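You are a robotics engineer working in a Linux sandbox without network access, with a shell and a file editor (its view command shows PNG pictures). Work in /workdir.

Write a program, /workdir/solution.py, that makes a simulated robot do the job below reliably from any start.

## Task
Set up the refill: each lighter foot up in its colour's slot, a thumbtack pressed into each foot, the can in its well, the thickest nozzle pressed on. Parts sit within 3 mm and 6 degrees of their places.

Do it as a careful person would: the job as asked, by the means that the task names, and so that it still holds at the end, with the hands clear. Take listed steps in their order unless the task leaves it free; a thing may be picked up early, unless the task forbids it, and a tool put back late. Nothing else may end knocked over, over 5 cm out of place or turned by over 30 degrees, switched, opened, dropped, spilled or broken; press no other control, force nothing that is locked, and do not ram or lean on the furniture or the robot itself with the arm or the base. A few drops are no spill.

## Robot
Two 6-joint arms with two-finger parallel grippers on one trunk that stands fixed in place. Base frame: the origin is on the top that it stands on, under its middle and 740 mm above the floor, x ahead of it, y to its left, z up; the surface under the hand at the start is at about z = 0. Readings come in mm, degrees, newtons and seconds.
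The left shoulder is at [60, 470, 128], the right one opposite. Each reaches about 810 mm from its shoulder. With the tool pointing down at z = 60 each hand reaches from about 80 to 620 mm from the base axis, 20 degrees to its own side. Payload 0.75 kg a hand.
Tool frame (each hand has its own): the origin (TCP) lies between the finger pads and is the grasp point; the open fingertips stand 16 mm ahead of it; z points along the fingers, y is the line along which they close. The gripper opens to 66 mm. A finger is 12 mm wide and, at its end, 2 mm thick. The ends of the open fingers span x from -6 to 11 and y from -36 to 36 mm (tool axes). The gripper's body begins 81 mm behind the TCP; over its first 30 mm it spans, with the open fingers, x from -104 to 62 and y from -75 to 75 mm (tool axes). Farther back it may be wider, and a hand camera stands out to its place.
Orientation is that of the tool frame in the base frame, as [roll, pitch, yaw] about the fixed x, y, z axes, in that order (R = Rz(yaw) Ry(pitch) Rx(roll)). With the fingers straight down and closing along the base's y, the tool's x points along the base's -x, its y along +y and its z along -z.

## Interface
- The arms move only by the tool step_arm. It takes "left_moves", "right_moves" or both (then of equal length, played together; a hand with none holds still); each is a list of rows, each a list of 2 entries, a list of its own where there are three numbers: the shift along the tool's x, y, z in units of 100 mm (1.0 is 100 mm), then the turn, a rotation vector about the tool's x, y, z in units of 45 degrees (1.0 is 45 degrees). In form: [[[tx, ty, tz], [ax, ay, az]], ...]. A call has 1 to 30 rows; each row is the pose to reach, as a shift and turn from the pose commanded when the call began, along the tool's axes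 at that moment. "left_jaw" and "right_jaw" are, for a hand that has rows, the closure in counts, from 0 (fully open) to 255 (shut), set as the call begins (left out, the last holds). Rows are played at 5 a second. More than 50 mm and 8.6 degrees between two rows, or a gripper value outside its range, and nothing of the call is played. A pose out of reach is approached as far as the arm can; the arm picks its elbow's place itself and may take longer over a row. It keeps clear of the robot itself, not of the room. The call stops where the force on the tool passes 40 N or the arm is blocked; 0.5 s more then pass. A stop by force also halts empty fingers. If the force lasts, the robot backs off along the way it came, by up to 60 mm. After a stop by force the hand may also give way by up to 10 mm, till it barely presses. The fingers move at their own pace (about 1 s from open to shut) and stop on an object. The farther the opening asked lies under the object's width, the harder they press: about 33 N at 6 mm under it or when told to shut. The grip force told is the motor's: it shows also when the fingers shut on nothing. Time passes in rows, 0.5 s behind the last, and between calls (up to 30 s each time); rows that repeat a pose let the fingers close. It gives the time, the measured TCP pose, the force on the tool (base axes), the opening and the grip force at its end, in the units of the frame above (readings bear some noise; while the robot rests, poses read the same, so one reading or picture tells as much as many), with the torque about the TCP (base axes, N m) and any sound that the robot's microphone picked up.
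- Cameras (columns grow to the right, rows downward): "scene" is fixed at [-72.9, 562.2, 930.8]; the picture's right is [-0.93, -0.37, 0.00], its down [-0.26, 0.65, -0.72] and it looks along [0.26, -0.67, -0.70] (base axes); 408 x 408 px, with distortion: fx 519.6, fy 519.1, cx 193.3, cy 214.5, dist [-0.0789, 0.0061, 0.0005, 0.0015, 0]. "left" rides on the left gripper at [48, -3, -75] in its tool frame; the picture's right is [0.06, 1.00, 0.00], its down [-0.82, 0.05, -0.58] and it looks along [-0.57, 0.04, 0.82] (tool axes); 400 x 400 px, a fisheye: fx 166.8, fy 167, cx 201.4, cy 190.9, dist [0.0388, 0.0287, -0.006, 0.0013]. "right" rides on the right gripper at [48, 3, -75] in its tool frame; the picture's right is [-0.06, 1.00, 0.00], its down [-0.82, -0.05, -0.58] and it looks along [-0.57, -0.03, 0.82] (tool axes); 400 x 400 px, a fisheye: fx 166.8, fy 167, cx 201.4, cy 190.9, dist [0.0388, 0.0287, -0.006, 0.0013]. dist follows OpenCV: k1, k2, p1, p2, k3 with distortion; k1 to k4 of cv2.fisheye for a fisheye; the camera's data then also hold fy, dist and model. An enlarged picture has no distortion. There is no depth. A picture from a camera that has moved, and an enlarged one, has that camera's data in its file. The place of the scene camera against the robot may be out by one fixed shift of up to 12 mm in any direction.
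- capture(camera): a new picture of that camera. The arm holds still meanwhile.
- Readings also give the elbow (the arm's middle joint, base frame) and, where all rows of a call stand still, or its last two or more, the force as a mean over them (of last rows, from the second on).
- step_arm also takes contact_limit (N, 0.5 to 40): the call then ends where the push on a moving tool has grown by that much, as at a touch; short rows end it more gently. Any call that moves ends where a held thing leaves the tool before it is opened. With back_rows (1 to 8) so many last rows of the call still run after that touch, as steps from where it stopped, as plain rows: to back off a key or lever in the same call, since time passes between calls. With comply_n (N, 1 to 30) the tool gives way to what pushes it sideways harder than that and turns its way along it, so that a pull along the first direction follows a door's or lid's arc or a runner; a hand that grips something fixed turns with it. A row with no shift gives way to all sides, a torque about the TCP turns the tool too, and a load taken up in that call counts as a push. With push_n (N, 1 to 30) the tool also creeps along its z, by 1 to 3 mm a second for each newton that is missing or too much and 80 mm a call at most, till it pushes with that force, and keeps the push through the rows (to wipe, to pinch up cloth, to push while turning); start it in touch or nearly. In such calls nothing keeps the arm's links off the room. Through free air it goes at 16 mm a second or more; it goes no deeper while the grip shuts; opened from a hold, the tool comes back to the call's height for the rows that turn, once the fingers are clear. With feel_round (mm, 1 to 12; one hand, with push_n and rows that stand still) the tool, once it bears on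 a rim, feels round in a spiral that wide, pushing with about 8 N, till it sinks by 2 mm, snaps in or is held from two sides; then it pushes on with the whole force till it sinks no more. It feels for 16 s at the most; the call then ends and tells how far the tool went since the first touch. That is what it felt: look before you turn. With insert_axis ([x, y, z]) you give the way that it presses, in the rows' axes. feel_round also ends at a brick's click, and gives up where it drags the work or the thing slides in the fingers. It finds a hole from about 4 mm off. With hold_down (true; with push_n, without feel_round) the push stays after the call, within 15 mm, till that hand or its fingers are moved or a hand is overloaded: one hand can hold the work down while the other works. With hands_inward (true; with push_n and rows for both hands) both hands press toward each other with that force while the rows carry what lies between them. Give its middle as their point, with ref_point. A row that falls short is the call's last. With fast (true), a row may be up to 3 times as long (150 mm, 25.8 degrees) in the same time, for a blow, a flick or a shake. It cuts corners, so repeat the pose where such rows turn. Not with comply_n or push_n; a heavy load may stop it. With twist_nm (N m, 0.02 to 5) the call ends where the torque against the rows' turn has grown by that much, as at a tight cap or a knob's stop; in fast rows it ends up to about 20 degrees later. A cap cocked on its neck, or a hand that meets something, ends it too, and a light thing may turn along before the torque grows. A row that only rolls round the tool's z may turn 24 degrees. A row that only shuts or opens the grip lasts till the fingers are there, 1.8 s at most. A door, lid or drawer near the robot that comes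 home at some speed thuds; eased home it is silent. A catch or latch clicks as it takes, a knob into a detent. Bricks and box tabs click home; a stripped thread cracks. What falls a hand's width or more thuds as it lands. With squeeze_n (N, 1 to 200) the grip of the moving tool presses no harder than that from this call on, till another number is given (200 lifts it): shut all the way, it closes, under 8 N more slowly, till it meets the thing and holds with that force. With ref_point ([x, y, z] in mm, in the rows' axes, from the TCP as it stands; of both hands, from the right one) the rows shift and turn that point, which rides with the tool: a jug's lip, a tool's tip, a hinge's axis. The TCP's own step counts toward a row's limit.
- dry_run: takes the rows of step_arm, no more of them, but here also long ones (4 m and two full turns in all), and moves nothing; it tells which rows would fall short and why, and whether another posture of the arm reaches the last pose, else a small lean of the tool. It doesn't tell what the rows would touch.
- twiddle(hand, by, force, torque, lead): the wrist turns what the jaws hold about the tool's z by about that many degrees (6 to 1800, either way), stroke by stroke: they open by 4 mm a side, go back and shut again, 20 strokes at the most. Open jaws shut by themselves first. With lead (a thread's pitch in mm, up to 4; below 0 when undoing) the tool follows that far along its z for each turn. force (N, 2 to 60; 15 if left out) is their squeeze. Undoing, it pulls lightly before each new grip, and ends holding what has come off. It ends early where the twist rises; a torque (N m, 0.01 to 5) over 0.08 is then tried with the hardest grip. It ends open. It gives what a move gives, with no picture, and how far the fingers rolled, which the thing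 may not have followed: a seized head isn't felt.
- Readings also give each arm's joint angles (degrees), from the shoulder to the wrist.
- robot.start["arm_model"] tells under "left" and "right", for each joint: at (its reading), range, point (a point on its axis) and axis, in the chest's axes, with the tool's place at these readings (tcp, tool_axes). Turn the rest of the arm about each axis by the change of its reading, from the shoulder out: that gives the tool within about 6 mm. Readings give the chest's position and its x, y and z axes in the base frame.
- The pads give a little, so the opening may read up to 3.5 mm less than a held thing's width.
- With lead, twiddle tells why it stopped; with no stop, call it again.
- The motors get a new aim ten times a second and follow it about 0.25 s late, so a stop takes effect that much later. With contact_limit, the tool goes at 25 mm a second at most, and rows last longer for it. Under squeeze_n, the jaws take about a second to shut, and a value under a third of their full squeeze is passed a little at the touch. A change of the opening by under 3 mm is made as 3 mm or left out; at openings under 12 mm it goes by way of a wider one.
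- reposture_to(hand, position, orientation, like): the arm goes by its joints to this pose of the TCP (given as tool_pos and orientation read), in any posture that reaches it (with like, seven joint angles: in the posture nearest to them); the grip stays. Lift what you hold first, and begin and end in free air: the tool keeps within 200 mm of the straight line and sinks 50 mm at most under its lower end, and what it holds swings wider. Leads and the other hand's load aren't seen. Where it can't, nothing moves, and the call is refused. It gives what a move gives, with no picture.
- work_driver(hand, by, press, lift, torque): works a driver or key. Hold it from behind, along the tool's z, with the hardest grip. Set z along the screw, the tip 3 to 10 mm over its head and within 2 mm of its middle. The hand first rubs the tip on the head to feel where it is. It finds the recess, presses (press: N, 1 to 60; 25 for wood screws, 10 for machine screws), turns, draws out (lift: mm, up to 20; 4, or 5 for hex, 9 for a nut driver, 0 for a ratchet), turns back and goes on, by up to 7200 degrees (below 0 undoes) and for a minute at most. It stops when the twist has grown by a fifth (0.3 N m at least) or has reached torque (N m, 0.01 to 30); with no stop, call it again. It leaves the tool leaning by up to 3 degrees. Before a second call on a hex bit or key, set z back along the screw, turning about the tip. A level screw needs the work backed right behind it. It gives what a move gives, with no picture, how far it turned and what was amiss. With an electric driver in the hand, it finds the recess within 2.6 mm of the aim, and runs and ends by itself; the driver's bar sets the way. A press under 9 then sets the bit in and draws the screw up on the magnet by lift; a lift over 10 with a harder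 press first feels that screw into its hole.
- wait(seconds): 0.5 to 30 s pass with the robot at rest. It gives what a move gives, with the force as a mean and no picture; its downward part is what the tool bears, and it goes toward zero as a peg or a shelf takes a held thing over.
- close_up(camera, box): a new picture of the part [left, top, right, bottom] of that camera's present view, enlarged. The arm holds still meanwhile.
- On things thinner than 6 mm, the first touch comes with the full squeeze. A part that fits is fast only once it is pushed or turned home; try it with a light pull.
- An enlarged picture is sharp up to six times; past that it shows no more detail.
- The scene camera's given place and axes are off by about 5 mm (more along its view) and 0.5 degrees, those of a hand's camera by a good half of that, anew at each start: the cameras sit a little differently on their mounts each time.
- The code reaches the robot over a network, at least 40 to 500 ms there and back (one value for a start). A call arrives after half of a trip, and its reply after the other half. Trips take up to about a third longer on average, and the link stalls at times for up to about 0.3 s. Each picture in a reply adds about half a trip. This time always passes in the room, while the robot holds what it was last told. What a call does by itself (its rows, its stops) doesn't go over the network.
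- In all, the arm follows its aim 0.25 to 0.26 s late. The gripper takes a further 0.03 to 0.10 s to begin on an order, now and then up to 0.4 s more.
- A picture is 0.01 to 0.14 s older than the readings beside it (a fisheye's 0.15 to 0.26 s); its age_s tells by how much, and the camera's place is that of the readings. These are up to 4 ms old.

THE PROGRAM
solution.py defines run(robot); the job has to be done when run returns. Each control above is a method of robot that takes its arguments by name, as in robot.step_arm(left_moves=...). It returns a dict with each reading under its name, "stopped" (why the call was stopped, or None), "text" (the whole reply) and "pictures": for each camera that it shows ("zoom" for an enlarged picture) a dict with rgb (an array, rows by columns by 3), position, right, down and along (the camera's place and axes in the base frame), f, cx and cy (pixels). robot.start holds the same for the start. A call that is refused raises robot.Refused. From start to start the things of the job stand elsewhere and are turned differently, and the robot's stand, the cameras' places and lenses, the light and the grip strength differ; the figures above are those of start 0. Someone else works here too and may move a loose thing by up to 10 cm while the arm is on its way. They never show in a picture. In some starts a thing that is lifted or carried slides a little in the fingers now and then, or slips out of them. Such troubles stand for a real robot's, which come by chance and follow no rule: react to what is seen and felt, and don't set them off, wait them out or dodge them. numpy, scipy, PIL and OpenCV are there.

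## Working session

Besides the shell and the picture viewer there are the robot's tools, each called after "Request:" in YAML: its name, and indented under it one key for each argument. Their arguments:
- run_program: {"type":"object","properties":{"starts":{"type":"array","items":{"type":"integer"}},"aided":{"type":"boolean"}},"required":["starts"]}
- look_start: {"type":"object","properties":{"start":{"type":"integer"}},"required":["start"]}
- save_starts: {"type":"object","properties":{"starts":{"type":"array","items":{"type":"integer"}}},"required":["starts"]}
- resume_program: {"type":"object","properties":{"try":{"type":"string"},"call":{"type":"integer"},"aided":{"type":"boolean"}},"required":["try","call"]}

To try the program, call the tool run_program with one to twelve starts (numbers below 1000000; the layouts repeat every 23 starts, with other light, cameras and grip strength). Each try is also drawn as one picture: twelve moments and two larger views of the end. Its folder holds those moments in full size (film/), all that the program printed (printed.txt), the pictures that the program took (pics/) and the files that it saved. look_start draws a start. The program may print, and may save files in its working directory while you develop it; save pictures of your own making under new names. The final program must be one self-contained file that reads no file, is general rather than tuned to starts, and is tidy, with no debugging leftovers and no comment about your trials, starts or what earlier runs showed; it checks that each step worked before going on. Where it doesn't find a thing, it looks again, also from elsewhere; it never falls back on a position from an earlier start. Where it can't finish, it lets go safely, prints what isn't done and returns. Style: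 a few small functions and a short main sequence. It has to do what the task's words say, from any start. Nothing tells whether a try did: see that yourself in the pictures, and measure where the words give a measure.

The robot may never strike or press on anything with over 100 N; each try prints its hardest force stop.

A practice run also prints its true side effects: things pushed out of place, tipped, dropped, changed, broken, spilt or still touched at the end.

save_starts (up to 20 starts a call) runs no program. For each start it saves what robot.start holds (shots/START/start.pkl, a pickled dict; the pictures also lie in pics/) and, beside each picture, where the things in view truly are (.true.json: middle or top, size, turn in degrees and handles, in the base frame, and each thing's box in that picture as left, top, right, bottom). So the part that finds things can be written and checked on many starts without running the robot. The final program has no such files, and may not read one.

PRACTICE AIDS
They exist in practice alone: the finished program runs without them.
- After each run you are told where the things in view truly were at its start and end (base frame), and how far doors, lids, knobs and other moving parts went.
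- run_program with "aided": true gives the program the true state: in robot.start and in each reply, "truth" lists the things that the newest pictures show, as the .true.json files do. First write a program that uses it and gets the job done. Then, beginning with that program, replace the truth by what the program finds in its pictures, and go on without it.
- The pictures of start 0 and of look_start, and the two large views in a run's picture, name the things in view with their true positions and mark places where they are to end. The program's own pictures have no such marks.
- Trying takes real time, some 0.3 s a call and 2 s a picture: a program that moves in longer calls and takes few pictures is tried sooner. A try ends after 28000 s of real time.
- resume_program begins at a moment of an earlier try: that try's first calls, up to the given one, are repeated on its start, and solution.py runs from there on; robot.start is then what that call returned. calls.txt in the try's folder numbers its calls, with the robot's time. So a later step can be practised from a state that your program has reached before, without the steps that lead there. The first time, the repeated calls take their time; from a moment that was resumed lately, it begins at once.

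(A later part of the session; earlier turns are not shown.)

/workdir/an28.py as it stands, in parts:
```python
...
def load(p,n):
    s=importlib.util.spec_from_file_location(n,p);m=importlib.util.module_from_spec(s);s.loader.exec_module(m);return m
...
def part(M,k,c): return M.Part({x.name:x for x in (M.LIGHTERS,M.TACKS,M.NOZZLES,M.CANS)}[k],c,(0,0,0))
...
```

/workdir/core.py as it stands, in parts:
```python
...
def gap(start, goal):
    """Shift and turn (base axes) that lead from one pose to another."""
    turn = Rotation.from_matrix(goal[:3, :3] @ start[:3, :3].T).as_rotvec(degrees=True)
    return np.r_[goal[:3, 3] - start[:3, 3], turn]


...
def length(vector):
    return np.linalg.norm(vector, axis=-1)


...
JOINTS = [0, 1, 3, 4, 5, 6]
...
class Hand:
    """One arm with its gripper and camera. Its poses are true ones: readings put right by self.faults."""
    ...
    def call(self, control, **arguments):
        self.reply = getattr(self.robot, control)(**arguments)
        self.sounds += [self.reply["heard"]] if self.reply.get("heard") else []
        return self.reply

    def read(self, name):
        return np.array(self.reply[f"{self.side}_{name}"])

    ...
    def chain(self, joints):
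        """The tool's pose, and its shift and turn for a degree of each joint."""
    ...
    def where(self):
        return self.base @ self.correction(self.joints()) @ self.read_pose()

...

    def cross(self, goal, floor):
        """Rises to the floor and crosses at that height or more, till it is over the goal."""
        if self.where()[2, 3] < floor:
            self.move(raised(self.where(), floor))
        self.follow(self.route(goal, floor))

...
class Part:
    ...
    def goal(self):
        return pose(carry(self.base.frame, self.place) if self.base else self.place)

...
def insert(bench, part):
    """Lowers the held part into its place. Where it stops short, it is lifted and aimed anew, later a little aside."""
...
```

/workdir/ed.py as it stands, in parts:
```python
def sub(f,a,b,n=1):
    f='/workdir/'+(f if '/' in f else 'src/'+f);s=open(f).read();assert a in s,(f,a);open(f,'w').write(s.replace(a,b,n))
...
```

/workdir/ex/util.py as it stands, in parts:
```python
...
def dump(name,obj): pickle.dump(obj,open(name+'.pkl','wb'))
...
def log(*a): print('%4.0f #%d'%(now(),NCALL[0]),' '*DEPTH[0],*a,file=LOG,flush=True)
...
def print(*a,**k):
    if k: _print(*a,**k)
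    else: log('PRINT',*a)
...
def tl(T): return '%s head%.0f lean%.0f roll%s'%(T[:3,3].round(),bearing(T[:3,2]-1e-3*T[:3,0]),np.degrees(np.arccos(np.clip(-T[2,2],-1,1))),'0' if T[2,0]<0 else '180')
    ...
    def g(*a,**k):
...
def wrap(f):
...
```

```bash
cd /workdir && python - <<'E'
from ed import *
sub('c_hand.py','''    def cross(self, goal, floor):
        """Rises to the floor and crosses at that height or more, till it is over the goal."""
''','''    def draw_in(self):
        """Bends an outstretched arm by its joints, for along a line its elbow might bend the wrong way."""
        joints = self.read("joint angles")
        joints += (65 - joints[3]) * np.array([0, -0.66, 0, 1, 0, -0.34, 0])
        tool = self.chain(joints[JOINTS])[0]
        self.call("reposture_to", hand=self.side, position=tool[:3, 3].tolist(), like=joints.tolist(),
                  orientation=Rotation.from_matrix(tool[:3, :3]).as_euler("xyz", True).tolist())

    def cross(self, goal, floor):
        """Rises to the floor and crosses at that height or more, till it is over the goal."""
        if self.read("joint angles")[3] < 28:
            self.draw_in()
''')
E
cat >> ex/util.py <<'E'
NDUMP=[0]
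def dumpstate(tag,hand,**k):
    NDUMP[0]+=1
    if NDUMP[0]<6: dump('state%d_%s'%(NDUMP[0],tag),dict(k,side=hand.side,faults=hand.faults,base=hand.base,reply={a:b for a,b in hand.reply.items() if a!='pictures'},held=hand.held,part=hand.part and hand.part.name))
_travel=travel
def travel(hand,goal,obstacles,points):
    w=hand.where();rep=hand.reply
    try: _travel(hand,goal,obstacles,points)
    except Exception as e:
        if NDUMP[0]<8: log('TRAVEL FAILED',hand.side,tl(w),'now',tl(hand.where()),hand.joints(),'goal',tl(goal),e)
        dumpstate('travel',hand,goal=goal,obstacles=[o.__dict__ for o in obstacles],points=points,before={a:b for a,b in rep.items() if a!='pictures'});raise
_follow=Hand.follow
def follow(self,path):
    _follow(self,path);g=gap(self.where(),path[-1])
    if length(g[:3])>18 or length(g[3:])>6: log('SHORT',self.side,g,self.joints(),tl(path[-1]),self.read('contact_force'))
Hand.follow=follow
_draw=Hand.draw_in
def draw_in(self):
    log('draw_in',self.side,self.joints(),tl(self.where()));_draw(self);log('  ->',self.joints(),tl(self.where()))
Hand.draw_in=draw_in
E
cat > ex/short.py <<'E'
CAP[0]=2600
run=wrap(run)
E
python - <<'E'
import sys;sys.path.insert(0,'/workdir')
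import os;os.system('cd /workdir; ./build.sh ex/short.py')
import pickle,numpy as np
from core import *
np.set_printoptions(precision=1,suppress=True)
class R: pass
for s in (83,71,26):
    r=R();r.start=pickle.load(open(f'/workdir/shots/{s}/start.pkl','rb'));h=Hand(r,'left')
    j=h.read('joint angles')
    for e in (j[3],25,45,65):
        q=j+(e-j[3])*np.array([0,-0.66,0,1,0,-0.34,0]);print(s,e,h.chain(q[JOINTS])[0][:3,3])
E
```

```text
83 12.1 [288.2  -6.1 219.7]
83 25 [281.8   7.3 237. ]
83 45 [266.   40.3 254. ]
83 65 [244.   86.2 257.2]
71 19.0 [288.6  -3.2 220.9]
71 25 [285.3   3.8 228.5]
71 45 [269.5  36.5 246.1]
71 65 [247.4  82.2 250.2]
26 16.6 [288.6  -4.5 223.6]
26 25 [284.1   5.  234.4]
26 45 [268.2  37.9 251.6]
26 65 [246.2  83.7 255.1]
```

Request:
run_program:
  starts: [54,82,83,56]

```text
start 54: the program ran to its end; ended at 2601 s after 1463 calls; force stops 0; side effects: rf nozzle thick is still touched; picture: runs/049_start54/film.png
truly, at the start (base frame, mm): empty lighter middle [168.0, -326.0, 7.0], turned 16.0 degrees; empty lighter middle [256.0, -386.0, 7.0], turned -24.0 degrees; empty lighter middle [370.0, -418.0, 7.0], turned -21.0 degrees; small gas can middle [357.0, 91.0, 70.0], turned -80.0 degrees; burner tube middle [335.0, 295.0, 104.0], turned -90.0 degrees; wind shield middle [335.0, 295.0, 109.0], turned -90.0 degrees; scrap tray middle [265.0, 455.0, 9.0], turned -90.0 degrees; bench burner middle [335.0, 295.0, 38.0], turned -90.0 degrees; burner leaflet middle [614.0, 325.0, 133.0], turned -90.0 degrees; sooty jet middle [295.0, 165.0, 21.0], turned -90.0 degrees; refill leaflet middle [581.0, -311.0, 133.0], turned -92.0 degrees; new jet middle [255.0, 165.0, 21.0], turned -90.0 degrees
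truly, at the end (base frame, mm): empty lighter middle [361.0, -125.0, 47.0], turned 91.0 degrees; empty lighter middle [361.0, -175.0, 47.0], turned 91.0 degrees; empty lighter middle [361.0, -75.0, 47.0], turned 90.0 degrees; small gas can middle [356.0, -240.0, 76.0], turned -80.0 degrees; thumbtack middle [361.0, -75.0, 89.0], turned -166.0 degrees; thumbtack middle [361.0, -125.0, 89.0], turned -138.0 degrees; thick adapter nozzle middle [367.0, -312.0, 41.0], turned 162.0 degrees; thin adapter nozzle middle [245.0, -270.0, 20.0], turned -90.0 degrees; refill leaflet middle [581.0, -311.0, 133.0], turned -92.0 degrees; burner tube middle [335.0, 295.0, 104.0], turned -90.0 degrees; wind shield middle [335.0, 295.0, 109.0], turned -90.0 degrees; scrap tray middle [265.0, 455.0, 9.0], turned -90.0 degrees; bench burner middle [335.0, 295.0, 38.0], turned -90.0 degrees; burner leaflet middle [614.0, 325.0, 133.0], turned -90.0 degrees; sooty jet middle [295.0, 165.0, 21.0], turned -90.0 degrees; new jet middle [255.0, 165.0, 21.0], turned -90.0 degrees
truly, parts that move: light switch rocker turns from -7 (shut) to 7 (open) degrees: 7 at the start, 7 to 7 on the way, 7 at the end
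d = self.call("step_arm", **self.rows(steps), **options)["stopped"]
              ~~~~~~~~~^^^^^^^^^^^^^^^^^^^^^^^^^^^^^^^^^^^^^^^^^^^
  File "solution.py", line 1747, in call
    if r['time_s']>CAP[0]: raise RuntimeError('cap')
                           ^^^^^^^^^^^^^^^^^^^^^^^^^
RuntimeError: cap

start 82: the program ran to its end; ended at 2601 s after 1251 calls; force stops 0; side effects: rf tack is still touched; picture: runs/049_start82/film.png
truly, at the start (base frame, mm): empty lighter middle [169.0, -374.0, 7.0], turned -5.0 degrees; empty lighter middle [231.0, -419.0, 7.0], turned 0.0 degrees; empty lighter middle [336.0, -413.0, 7.0], turned -1.0 degrees; small gas can middle [238.0, -58.0, 70.0], turned -72.0 degrees; thumbtack middle [267.0, 42.0, 4.0], turned 177.0 degrees; thick adapter nozzle middle [354.0, -97.0, 3.0], turned -128.0 degrees; burner tube middle [285.0, 295.0, 104.0], turned -90.0 degrees; wind shield middle [285.0, 295.0, 109.0], turned -90.0 degrees; burner leaflet middle [564.0, 325.0, 133.0], turned -90.0 degrees; bench burner middle [285.0, 295.0, 38.0], turned -90.0 degrees; refill leaflet middle [478.0, -248.0, 133.0], turned -92.0 degrees; scrap tray middle [215.0, 455.0, 9.0], turned -90.0 degrees; thin adapter nozzle middle [195.0, -270.0, 20.0], turned -90.0 degrees; middling adapter nozzle middle [195.0, -190.0, 20.0], turned -90.0 degrees; sooty jet middle [245.0, 165.0, 21.0], turned -90.0 degrees; light switch rocker middle [686.0, -500.0, 453.0], turned to 7.0 degrees (shut -7.0, open 7.0)
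truly, at the end (base frame, mm): empty lighter middle [312.0, -125.0, 47.0], turned 90.0 degrees; empty lighter middle [311.0, -175.0, 47.0], turned 90.0 degrees; empty lighter middle [312.0, -75.0, 47.0], turned 92.0 degrees; small gas can middle [64.0, -164.0, 70.0], turned -73.0 degrees; thumbtack middle [311.0, -175.0, 89.0], turned -157.0 degrees; thumbtack middle [311.0, -125.0, 90.0], turned -160.0 degrees; thumbtack middle [313.0, -75.0, 95.0], turned -166.0 degrees; sooty jet middle [245.0, 165.0, 21.0], turned -90.0 degrees; new jet middle [205.0, 165.0, 21.0], turned -90.0 degrees; refill leaflet middle [478.0, -248.0, 133.0], turned -92.0 degrees; burner tube middle [285.0, 295.0, 104.0], turned -90.0 degrees; wind shield middle [285.0, 295.0, 109.0], turned -90.0 degrees; bench burner middle [285.0, 295.0, 38.0], turned -90.0 degrees; burner leaflet middle [564.0, 325.0, 133.0], turned -90.0 degrees
truly, parts that move: light switch rocker turns from -7 (shut) to 7 (open) degrees: 7 at the start, 7 to 7 on the way, 7 at the end
d = self.call("step_arm", **self.rows(steps), **options)["stopped"]
              ~~~~~~~~~^^^^^^^^^^^^^^^^^^^^^^^^^^^^^^^^^^^^^^^^^^^
  File "solution.py", line 1747, in call
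    if r['time_s']>CAP[0]: raise RuntimeError('cap')
                           ^^^^^^^^^^^^^^^^^^^^^^^^^
RuntimeError: cap

start 83: the program ran to its end; ended at 2600 s after 1234 calls; force stops 1, the hardest at 40 N; side effects: none; picture: runs/049_start83/film.png
truly, at the start (base frame, mm): empty lighter middle [169.0, -321.0, 7.0], turned 27.0 degrees; empty lighter middle [311.0, -354.0, 7.0], turned 5.0 degrees; empty lighter middle [363.0, -421.0, 7.0], turned 4.0 degrees; small gas can middle [177.0, -142.0, 70.0], turned -122.0 degrees; thumbtack middle [123.0, -15.0, 4.0], turned -94.0 degrees; thumbtack middle [177.0, 24.0, 4.0], turned -151.0 degrees; thick adapter nozzle middle [194.0, -226.0, 6.0], turned 64.0 degrees; sooty jet middle [295.0, 165.0, 21.0], turned -90.0 degrees; new jet middle [255.0, 165.0, 21.0], turned -90.0 degrees; middling adapter nozzle middle [245.0, -190.0, 20.0], turned -90.0 degrees; refill leaflet middle [531.0, -179.0, 133.0], turned -87.0 degrees; burner tube middle [335.0, 295.0, 104.0], turned -90.0 degrees; wind shield middle [335.0, 295.0, 109.0], turned -90.0 degrees; thin adapter nozzle middle [245.0, -270.0, 20.0], turned -90.0 degrees; bench burner middle [335.0, 295.0, 38.0], turned -90.0 degrees
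truly, at the end (base frame, mm): empty lighter middle [361.0, -124.0, 47.0], turned 93.0 degrees; empty lighter middle [362.0, -175.0, 47.0], turned 88.0 degrees; empty lighter middle [361.0, -74.0, 47.0], turned 93.0 degrees; small gas can middle [177.0, -142.0, 70.0], turned -122.0 degrees; thumbtack middle [197.0, -266.0, 4.0], turned -108.0 degrees; thumbtack middle [177.0, 24.0, 4.0], turned -151.0 degrees; thick adapter nozzle middle [192.0, -164.0, 3.0], turned 21.0 degrees; thin adapter nozzle middle [245.0, -270.0, 20.0], turned -90.0 degrees; middling adapter nozzle middle [245.0, -190.0, 20.0], turned -90.0 degrees; burner tube middle [335.0, 295.0, 104.0], turned -90.0 degrees; wind shield middle [335.0, 295.0, 109.0], turned -90.0 degrees; scrap tray middle [265.0, 455.0, 9.0], turned -90.0 degrees; bench burner middle [335.0, 295.0, 38.0], turned -90.0 degrees; burner leaflet middle [614.0, 325.0, 133.0], turned -90.0 degrees; sooty jet middle [295.0, 165.0, 21.0], turned -90.0 degrees; refill leaflet middle [531.0, -179.0, 133.0], turned -87.0 degrees
d = self.call("step_arm", **self.rows(steps), **options)["stopped"]
              ~~~~~~~~~^^^^^^^^^^^^^^^^^^^^^^^^^^^^^^^^^^^^^^^^^^^
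  File "solution.py", line 1747, in call
    if r['time_s']>CAP[0]: raise RuntimeError('cap')
                           ^^^^^^^^^^^^^^^^^^^^^^^^^
RuntimeError: cap

start 56: the program ran to its end; ended at 2601 s after 1213 calls; force stops 0; side effects: rf nozzle thick is still touched; picture: runs/049_start56/film.png
truly, at the start (base frame, mm): empty lighter middle [158.0, -277.0, 7.0], turned 24.0 degrees; empty lighter middle [296.0, -405.0, 7.0], turned 7.0 degrees; empty lighter middle [375.0, -430.0, 7.0], turned 2.0 degrees; small gas can middle [279.0, 35.0, 70.0], turned 125.0 degrees; thumbtack middle [352.0, 60.0, 4.0], turned 93.0 degrees; thumbtack middle [289.0, -336.0, 4.0], turned -149.0 degrees; thick adapter nozzle middle [160.0, -106.0, 6.0], turned 93.0 degrees; burner tube middle [335.0, 295.0, 104.0], turned -90.0 degrees; wind shield middle [335.0, 295.0, 109.0], turned -90.0 degrees; scrap tray middle [265.0, 455.0, 9.0], turned -90.0 degrees; bench burner middle [335.0, 295.0, 38.0], turned -90.0 degrees; burner leaflet middle [614.0, 325.0, 133.0], turned -90.0 degrees; middling adapter nozzle middle [245.0, -190.0, 20.0], turned -90.0 degrees; sooty jet middle [295.0, 165.0, 21.0], turned -90.0 degrees; new jet middle [255.0, 165.0, 21.0], turned -90.0 degrees; refill leaflet middle [597.0, -138.0, 133.0], turned -88.0 degrees
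truly, at the end (base frame, mm): empty lighter middle [361.0, -124.0, 47.0], turned 90.0 degrees; empty lighter middle [361.0, -175.0, 47.0], turned 90.0 degrees; empty lighter middle [361.0, -75.0, 47.0], turned 90.0 degrees; small gas can middle [355.0, -241.0, 76.0], turned 124.0 degrees; thumbtack middle [361.0, -124.0, 89.0], turned -104.0 degrees; thumbtack middle [361.0, -75.0, 89.0], turned -169.0 degrees; thick adapter nozzle middle [157.0, -111.0, 44.0], turned 94.0 degrees; burner tube middle [335.0, 295.0, 104.0], turned -90.0 degrees; wind shield middle [335.0, 295.0, 109.0], turned -90.0 degrees; scrap tray middle [265.0, 455.0, 9.0], turned -90.0 degrees; new jet middle [255.0, 165.0, 21.0], turned -90.0 degrees; bench burner middle [335.0, 295.0, 38.0], turned -90.0 degrees; sooty jet middle [295.0, 165.0, 21.0], turned -90.0 degrees; burner leaflet middle [614.0, 325.0, 133.0], turned -90.0 degrees; refill leaflet middle [597.0, -138.0, 133.0], turned -88.0 degrees
truly, parts that move: light switch rocker turns from -7 (shut) to 7 (open) degrees: 7 at the start, 7 to 7 on the way, 7 at the end
d = self.call("step_arm", **self.rows(steps), **options)["stopped"]
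              ~~~~~~~~~^^^^^^^^^^^^^^^^^^^^^^^^^^^^^^^^^^^^^^^^^^^
  File "solution.py", line 1747, in call
    if r['time_s']>CAP[0]: raise RuntimeError('cap')
                           ^^^^^^^^^^^^^^^^^^^^^^^^^
RuntimeError: cap
```

```bash
cd /workdir; for s in 54 82 83 56; do echo == $s; ls runs/049_start$s | tr '\n' ' '; echo; grep -n -E "PRINT|TRAVEL|SHORT|draw_in|\*\*|  ->|install" runs/049_start$s/log.txt | sed 's/  */ /g' | cut -c1-210 | head -60; done
```

```text
== 54
calls.txt film film.png log.txt pics printed.txt shots.pkl solution.py views.pkl 
46: 308 #161 SHORT right [-1.9 2.3 24.3 2.3 -0.9 -0.1] [64.5 36.8 58.3 -9.3 57.1 9.8] [ -7. 244. 157.] head53 lean32 roll0 [ 1.8 2.5 -5.2]
80: 567 #296 SHORT right [-6.8 -3.8 -9.6 -5.7 -1.9 0.5] [ 24.8 -15.8 132. 10.4 50.7 -149.4] [ -50. -160. 100.] head41 lean14 roll180 [5. 3.3 0.7]
93: 642 #341 SHORT right [ 4. 2.7 18.7 1.2 -1.6 -0.3] [ 38.5 31.4 79.7 -2.5 71.7 -136.1] [ 86. -11. 65.] head42 lean0 roll180 [-0.4 -0.3 -4.1]
100: 682 #371 install purple lighter
143: 916 #502 install yellow lighter
169:1019 #575 SHORT right [ 0.2 7.7 -18.8 0.4 -0.5 0.4] [-24.2 -9. 150.9 37.5 64.8 36. ] [-120. -256. 25.] head90 lean40 roll180 [-0.1 -1.5 3.8]
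170:1020 #576 SHORT right [ 0.3 11.8 -19.2 0.3 -0.5 0.4] [-24.2 -9. 150.9 37.5 64.7 36. ] [-120. -251. 25.] head90 lean40 roll180 [ 0.5 -1.9 2.8]
177:1114 #665 PRINT Trouble: the yellow lighter isn't in the hand.
178:1120 #669 install yellow lighter
213:1277 #763 ** right stopped in row 5 (right hand): it sank and bears again, or is held from two sides; None [-1.4 40.5 77.1] [-0.2 0.9 0.5]
219:1293 #773 SHORT right [ 1.2 -9.6 -16.7 -3.5 1.8 -1.3] [43.7 30.7 55.2 6.7 99.9 38.9] [ 37. 37. 164.] head-180 lean11 roll180 [-8.9 -8.2 -4.1]
229:1366 #809 install red lighter
247:1479 #873 SHORT right [ 2. -6.1 -17. -3.6 0.9 -1. ] [55.3 21. 69.9 -6.6 78.4 30.8] [ 8. 88. 171.] head20 lean10 roll0 [-6.2 -8. -3.9]
257:1546 #910 install tack purple lighter
284:1721 #1005 ** right snap [ 9.8 -10. 108. ] [ 1.7 1.7 14.6]
289:1750 #1024 install tack yellow lighter
315:1924 #1120 ** right snap [ 9.6 39.9 107. ] [ 1.9 1.5 14.9]
320:1956 #1141 install tack red lighter
365:2293 #1311 ** right snap [ 6.3 94.3 107.2] [ 1.3 1.9 12.8]
370:2324 #1330 install blue can
395:2536 #1436 install black nozzle
399:2572 #1449 SHORT right [ -1.8 -1.1 -10.2 -5.9 0. 2.4] [ 14.8 17.1 90.1 20.1 97.3 -150.6] [ 27. -148. 130.] head160 lean30 roll0 [-8.4 -1.8 -1.8]
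412: attempt(1, install, bench, part)
418: r=f(*a,**k)
419: File "solution.py", line 1606, in install
425: r=f(*a,**k)
442: stopped = self.call("step_arm", **self.rows(steps), **options)["stopped"]
== 82
calls.txt film film.png log.txt pics printed.txt shots.pkl solution.py views.pkl 
68: 560 #245 install purple lighter
92: 664 #303 SHORT right [ 0.5 7.6 -16.5 0.4 0.1 0.6] [-23.8 -7.9 150. 39.2 63.1 38.9] [ -59. -255. 25.] head90 lean40 roll180 [-0.2 -1.2 2.3]
93: 666 #304 SHORT right [ 0.9 11.3 -15.7 0.5 0.1 0.6] [-23.7 -7.7 150.2 39.4 62.8 38.8] [ -59. -251. 25.] head90 lean40 roll180 [-0.4 -0.9 3.5]
115: 870 #402 install yellow lighter
142: 989 #471 SHORT right [ 1.2 11.3 -15.1 0.4 -0.1 0.6] [-28.8 -5.7 148.2 36.2 65. 36.1] [ -59. -272. 25.] head90 lean40 roll180 [ 0.4 -0.7 2.5]
157:1196 #586 SHORT right [ 1.5 -6.6 -16.7 -2.6 0.4 -0.4] [47.3 22.1 64.2 8.2 99.5 47.5] [ 37. 37. 190.] head180 lean11 roll180 [-5.8 -6.4 -3.6]
167:1290 #626 install red lighter
208:1607 #781 install tack purple lighter
220:1684 #811 SHORT right [-2.6 8. 20.1 1.9 -0.7 0.5] [68.2 32.8 78.2 -0.9 56.2 -2.7] [-47. 200. 66.] head71 lean15 roll0 [ 0.4 1.6 -3.9]
249:1920 #926 ** right snap [ 10. -9.7 106.7] [ 1.2 2.9 15.5]
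254:1956 #945 install tack yellow lighter
309:2327 #1126 ** right snap [ 10.1 39.9 108.3] [ 1. 2.6 13.4]
311:2336 #1132 SHORT right [ 1.8 2.8 18. 2.3 -1.5 0. ] [54. 16.1 87.3 -1.9 78.7 53.7] [ 10. 39. 148.] head44 lean1 roll0 [ 0.9 1.2 -3. ]
315:2362 #1144 install tack red lighter
354: attempt(1, install, bench, part)
360: r=f(*a,**k)
361: File "solution.py", line 1608, in install
365: r=f(*a,**k)
375: r=p(*a,**k);g=gap(tool,hand.where());o.append('%.1f:%.0f'%(g[2],hand.read('contact_force')[2])+('(%.1f,%.1f)'%tuple(g[:2]) if len(o)<3 else ''));return r
377: stopped = self.call("step_arm", **self.rows(steps), **options)["stopped"]
== 83
calls.txt film film.png log.txt pics printed.txt shots.pkl solution.py state1_travel.pkl views.pkl 
1: 3 #2 draw_in left [ 64.4 49.2 12.1 0. 119.1 64.1] [288. -6. 223.] head96 lean0 roll180
2: 5 #3 -> [ 64.4 16. 65. -0.1 101.2 64.1] [246. 84. 247.] head110 lean2 roll180
50: 389 #179 SHORT right [ 0.1 3.8 19.3 1.7 -0.8 0.1] [ 59.9 37.8 68.6 -2.4 66.4 -77.8] [-19. 174. 64.] head48 lean12 roll0 [ 0.4 1.1 -4. ]
58: 440 #211 install purple lighter
99: 716 #358 install yellow lighter
130: 909 #453 ** right stopped in row 5 (right hand): it sank and bears again, or is held from two sides; None [-1.7 40.1 77.5] [-0.8 -2.7 1.5]
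145:1032 #508 install red lighter
147:1036 #509 SHORT left [ 0.2 2. 18.6 -1.1 -1.3 0.4] [ 47.2 19.1 66.7 38.9 59.1 -52.8] [ 9. 149. 310.] head-90 lean53 roll0 [ 1.7 -1.8 -3.7]
161:1133 #553 ** right stopped in row 5 (right hand): it sank and bears again, or is held from two sides; None [-0.2 90.6 77. ] [-1. -1.5 0.3]
176:1242 #601 install tack purple lighter
199:1449 #686 ** right snap [ 1.2 -5.1 135. ] [-0.2 1.1 22.5]
202:1480 #695 ** right stopped in row 1 (right hand): the force on the tool passed its limit at 40 N (the readings are from after the stop); None [ -0.1 -4.1 133.8] [-1.3 -0.9 1.7]
204:1480 #695 PRINT Trouble: the right arm was stopped: stopped in row 1 (right hand): the force on the tool passed its limit at 40 N (the readings are from after the stop); the commanded pose is now the measur
207:1506 #705 SHORT right [ -4.4 -2.2 -13.4 -5.2 1.6 -3.1] [ 40.7 -29.1 137.8 -33.6 41.7 -121.1] [ -34. -160. 160.] head0 lean40 roll180 [ 4.1 3.4 -0.2]
209:1525 #718 install tack purple lighter
223:1619 #761 PRINT Trouble: the green thumbtack on the purple lighter doesn't sit well in the hand.
227:1662 #784 install tack purple lighter
253:1871 #871 PRINT Trouble: the purple lighter isn't in its place.
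256:1899 #881 SHORT right [ 0.3 -1.7 -5.9 -5.8 0.1 -3.4] [104.5 -22.9 128.1 -40.6 83.8 -69. ] [-234. -60. 190.] head-0 lean40 roll180 [0.2 5.6 0.4]
258:1914 #891 install purple lighter
265:1973 #922 PRINT Trouble: the purple lighter isn't in its place.
266:1977 #924 install purple lighter
288:2180 #1025 SHORT right [ 2.8 0.2 -5.6 -4.2 -0.2 -4.7] [ 61.1 -5.8 116.7 -54.3 51.1 87.8] [ -1. -10. 190.] head0 lean50 roll0 [-1.7 -2.3 0.2]
293:2214 #1042 ** right stopped in row 5 (right hand): it sank and bears again, or is held from two sides; None [-0.6 -8.9 77.8] [-1.6 -1. 2.6]
308:2317 #1093 install tack purple lighter
338:2600 #1234 TRAVEL FAILED right [-126. -102. 91.] head180 lean12 roll180 now [-227. -96. 48.] head-2 lean39 roll180 [102.9 -7. 146.5 -44. 63.5 -46.6] goal [-224. -94. 48.] head-3 lean40 roll180 cap
347: attempt(1, install, bench, part)
353: r=f(*a,**k)
354: File "solution.py", line 1606, in install
360: r=f(*a,**k)
385: stopped = self.call("step_arm", **self.rows(steps), **options)["stopped"]
== 56
calls.txt film film.png log.txt pics printed.txt shots.pkl solution.py state1_travel.pkl views.pkl 
2: 14 #7 SHORT right [ 1.5 -0.9 3.7 0.2 -6.6 0.1] [ 50.8 13.5 71.7 -0.6 100.7 112.5] [-38. 8. 239.] head-60 lean0 roll0 [ 0.9 -0.2 0.3]
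6: 34 #16 SHORT right [-12. 2.1 -13.3 -8.3 4.6 1.1] [ 26.7 -43.4 143.8 33.2 43.8 8.8] [-112. -123. 192.] head60 lean40 roll0 [3. 1.8 2.9]
9: 49 #22 SHORT right [-4.8 -2.2 -5.2 -4.9 4.7 0.9] [ 26.6 -11.8 111.5 22. 66.1 -110.6] [-22. -88. 208.] head90 lean25 roll0 [-5.8 -1.7 -2.6]
12: 65 #29 SHORT right [ 2.5 -0.8 -4.8 -4.2 -6.9 -3.1] [46.5 9.5 77.8 2.8 96.2 -4.9] [-33. -8. 229.] head50 lean0 roll0 [-3.7 -3.6 -1.9]
14: 72 #32 SHORT right [ 2.5 5.2 5.4 1.3 -6.1 3. ] [ 72.7 11.6 83.1 -24. 96. 75.6] [-111. 39. 208.] head-30 lean25 roll0 [0.8 1.3 3.6]
16: 81 #35 SHORT right [-1.3 -2.6 0.4 1.1 -6.1 0.2] [ 64.9 29. 53.8 -17.4 113. 151.8] [-67. 67. 214.] head-60 lean20 roll0 [ -4.5 -10. -2.7]
18: 89 #38 SHORT right [ 0.3 -2.2 1.6 -6.9 -0.5 2.1] [ 61.4 -4.2 102.4 -15.2 70.8 67.9] [-81. -3. 202.] head-0 lean15 roll0 [2.7 7. 1.4]
22: 104 #45 SHORT right [-14.3 -15.2 -7. -5.4 4.7 -2.4] [ 10.3 -16.3 93. -0.2 99.4 10.6] [ -36. -265. 300.] head-1 lean0 roll0 [-0.3 -0.1 -4.2]
33: 236 #105 SHORT right [-2.3 0.5 4. -5.2 -7.5 0.7] [ 38.5 24.2 59.1 13.2 93. 132.5] [ 52. 37. 232.] head90 lean12 roll180 [10.1 8.1 3.8]
34: 258 #117 SHORT right [-18. -10.9 9.8 -8.1 4.2 -1.4] [ 7.2 -16.3 96.5 2.8 96.4 8.8] [ -36. -265. 300.] head-1 lean0 roll0 [ 1.4 0.9 -3.3]
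53: 344 #153 SHORT right [14.2 10. -0.4 -8.1 -5.3 -0.3] [ 72.5 20.4 63.7 -7.8 80.5 -134. ] [-110. 184. 232.] head29 lean15 roll180 [-2.1 -6. -2.3]
57: 371 #164 SHORT right [ 1. 1.9 22. 2.4 -1. -0.3] [ 72.5 33.4 60.3 -15.4 79.2 -134.4] [-89. 194. 158.] head28 lean15 roll180 [ 0.6 1. -5.2]
67: 427 #194 SHORT right [ -4.5 -0.6 1.2 -10.1 -0.4 -3.9] [ 3.6 -15.6 94.4 5.3 103. 3.7] [ -36. -265. 300.] head-1 lean0 roll0 [ 2.3 -0.2 -1.7]
81: 496 #236 install purple lighter
85: 510 #243 SHORT right [-14.7 12.1 -9.4 -2.6 0.8 -0.4] [-28.7 4.2 124. 28.8 83.2 41.5] [ -48. -323. 86.] head96 lean40 roll180 [ 1.1 -0.9 1.5]
95: 560 #264 SHORT right [18.7 13.5 14.1 0.6 -0.1 6.5] [ 68.7 2.7 118.3 -63.3 60.9 107.1] [ -1. -10. 160.] head-0 lean50 roll0 [-1.2 -0.7 2.1]
103: 622 #297 SHORT right [ -0.2 -15.1 -19.8 -6.3 2.1 -2.6] [39.6 22.9 68.1 5.5 94.4 37.7] [ 37. -13. 165.] head180 lean12 roll180 [-7.3 -5.4 -2.6]
107: 650 #310 SHORT right [-2. 0.6 6.7 -5.4 2.1 2.8] [ 44.9 12.6 92.4 -2.6 71.4 -42. ] [ 6. -6. 143.] head90 lean0 roll0 [6.1 7.5 0.3]
112: 679 #323 SHORT right [ -0.8 -1. -12. -4.1 -5.3 -2.2] [ 37.4 26.9 63.9 7.9 102.2 37. ] [ 38. -12. 166.] head180 lean12 roll180 [-8.7 -6.4 -2.8]
116: 717 #338 SHORT right [-0.4 1. 1. -6.2 2.6 2.5] [ 45. 11.3 92.8 -2.3 71.2 -42.2] [ 6. -6. 144.] head90 lean0 roll0 [6. 6.2 0.9]
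121: 758 #352 SHORT right [ -1.7 -1.4 -12.9 -4. -5.7 -1.9] [ 37.3 27.3 62.8 8.2 103.1 37.5] [ 37. -12. 168.] head-180 lean11 roll180 [-7.3 -6.2 -3. ]
124: 779 #363 install yellow lighter
135: 810 #379 SHORT right [ 4.9 1.9 -4.1 -2. -7.1 2.8] [ 55.3 -23.5 135.2 2.5 72.4 123. ] [-192. -128. 118.] head-66 lean0 roll0 [3.2 4.1 2.5]
147: 855 #403 SHORT right [-2.2 -1.7 -4.3 -2.1 -8.3 0.1] [ 58.3 -20.4 136.5 3.8 68.6 -124.1] [-209. -120. 100.] head-180 lean0 roll180 [-1.4 -2.2 -1.9]
158: 928 #441 SHORT right [-3.2 -2.9 -0. -2.1 -8.7 -2.2] [ 73.1 -18. 120.5 -46.7 67.2 86.3] [-90. -60. 220.] head-0 lean50 roll0 [ 1.4 3.1 -0.4]
166: 994 #476 SHORT right [ 1.2 -15.2 -24. -6.2 2. -3.2] [44.2 31.1 54.1 5.8 99.6 42.8] [ 37. 37. 164.] head-180 lean12 roll180 [-9.3 -8.8 -3.2]
170:1022 #488 SHORT right [-1.2 0.6 9.1 -5.8 1.4 2.8] [ 49.2 19.4 82.9 -2.1 73.9 -37.6] [ 6. 44. 142.] head90 lean0 roll0 [ 5.9 8. -0.5]
175:1060 #503 SHORT right [ -1. -0.4 -13.8 -3. -5.6 -2.4] [ 41.9 36.1 48.2 8.6 108.4 43.1] [ 38. 38. 165.] head-180 lean11 roll180 [-10.4 -7.7 -4.3]
178:1080 #513 install red lighter
182:1105 #522 SHORT right [-13.7 10.9 -13.5 -3.5 0.8 -1.6] [-27.6 14.7 108.4 31.4 85.8 47.5] [ 24. -348. 86.] head92 lean40 roll180 [ 2. -0.3 2.5]
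192:1162 #546 SHORT right [19.5 13.7 19.6 0.9 0.6 5.4] [ 74.1 16.4 94.2 -59.1 70.2 100.2] [ -1. 90. 190.] head0 lean50 roll0 [-1. -5.4 0. ]
200:1223 #582 SHORT right [ 4.9 -10.9 -21.4 -6.1 1.8 -2.5] [56.1 20.3 71.2 -8.3 75.7 35.5] [ 8. 88. 170.] head20 lean10 roll0 [-4. -5.3 -2.9]
204:1249 #594 SHORT right [-1.3 -0.2 -4.5 -5.8 2.2 -0.1] [ 53.5 26.9 68.7 -3.1 80. -35.9] [ 6. 94. 141.] head90 lean0 roll0 [-2. -2.1 1. ]
211:1301 #618 install tack purple lighter
226:1367 #647 SHORT right [-4.1 -0.2 -7.7 -8.5 3.6 0.3] [ 20.2 8.8 110. 3.2 56.8 -72.7] [ 60. -161. 70.] head90 lean0 roll180 [-5.9 -2.8 -1.8]
230:1406 #668 SHORT right [-22.3 5.9 -7.7 -8.5 2. 1. ] [ -9.5 16.9 113. 46.9 71.4 54. ] [ 57. -225. 70.] head91 lean40 roll180 [ 5.2 -0.9 -2.8]
240:1452 #687 SHORT right [12.9 14.6 13.3 -0.4 1.9 4.9] [ 70.2 2.8 121.6 -71.8 60.5 114.8] [ -4. -9. 160.] head-0 lean54 roll0 [0.9 1.4 1.9]
254:1552 #740 SHORT right [ -1.7 -6.3 -11.6 -8.4 0.6 -1.3] [ 44.2 11.5 87.7 1. 76.2 -47.3] [ 5. -5. 157.] head90 lean0 roll0 [-4.6 -4.4 -2. ]
257:1601 #759 ** right snap [ 6.5 -5.8 108. ] [ 1.6 1.6 13.7]
260:1619 #768 SHORT right [ 0.5 4.5 -0. -1.8 -7.3 1.6] [ 56.9 0.5 103.4 -25. 65.1 66.7] [-22. -11. 175.] head-0 lean30 roll0 [4.7 6.5 2.5]
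263:1641 #779 install tack yellow lighter
270:1683 #793 SHORT right [ 5.3 17.4 12.6 2.3 -4.2 5.2] [ 74.4 32.4 72.5 -42.2 62. 75.5] [-30. 212. 130.] head19 lean42 roll0 [ -1.9 -10. -0.5]
281:1752 #824 ** right stopped in row 5 (right hand): the held thing left the tool; None [-22.1 217.6 125.6] [-0.6 0.1 -0.1]
282:1752 #824 TRAVEL FAILED right [-19. 218. 40.] head18 lean41 roll0 now [-22. 218. 126.] head18 lean41 roll0 [ 73.8 34.6 68.4 -43.6 58.7 69.4] goal [-181. -120. 48.] head-180 lean42 roll0 the right hand has l
284:1752 #824 PRINT Trouble: the right hand has lost its hold.
285:1758 #828 install tack yellow lighter
287:1764 #829 SHORT right [-11.6 -7. -8.4 -4.7 4.6 -3.5] [ 9. -16.7 93.1 -0.7 100.1 8.2] [ -36. -265. 300.] head-1 lean0 roll0 [6.7 1.6 3.3]
291:1814 #849 SHORT right [ 9.6 13.3 2.4 -6.9 -6.9 -0.2] [ 64.5 23.3 83.3 -6.1 43.3 -157.1] [-33. 206. 130.] head46 lean30 roll180 [-2.4 -5.4 -0.2]
297:1861 #867 SHORT right [ 4.7 -1.2 19.2 1.1 -0.9 -0.6] [ 66.1 39.2 72.9 -18.6 43.1 -150.9] [ -9. 221. 58.] head45 lean30 roll180 [ 4.4 9.9 -3.8]
319:2031 #950 ** right snap [ 9.4 41.2 107.2] [ 0.4 1.5 15.5]
324:2068 #970 install tack red lighter
328:2098 #980 SHORT right [ 3.5 15.5 6.6 -6.2 -1.2 -0.8] [ 52.4 -20. 155.8 -67. 31.1 -71.9] [ -65. -154. 70.] head-2 lean40 roll180 [ 2.3 5.2 -0.3]
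338:2164 #1003 SHORT right [-0.8 6.6 -3.4 -1.1 -6.9 -2.6] [ 70.1 14.8 96.1 -56.3 59.3 92.9] [ -4. 92. 160.] head-0 lean54 roll0 [-1.9 -6.9 -0.4]
353:2258 #1054 SHORT right [ -0.8 -5.1 -14.1 -8.6 -0.2 -1.3] [ 52.4 27.1 63.6 0.6 84.3 -38.2] [ 6. 95. 157.] head90 lean0 roll0 [-6.7 -8.2 -3.5]
356:2292 #1072 ** right snap [ 5.6 94.7 106.4] [ 0.7 0.7 13.9]
359:2309 #1081 SHORT right [-0.4 3.8 6.1 -0.5 -7.9 1.5] [ 64.2 18.2 80.8 -25.6 73.5 71.5] [-21. 89. 173.] head0 lean30 roll0 [5.4 9.5 1.4]
362:2329 #1091 install blue can
363:2332 #1092 SHORT left [ 0.5 1.2 18. -1.4 -1.2 0.4] [ 43. 11. 84.2 44.2 54.1 -65.4] [ 10. 199. 280.] head-90 lean53 roll0 [ 0.5 -1.1 -3.6]
388:2536 #1188 install black nozzle
404: attempt(1, install, bench, part)
```

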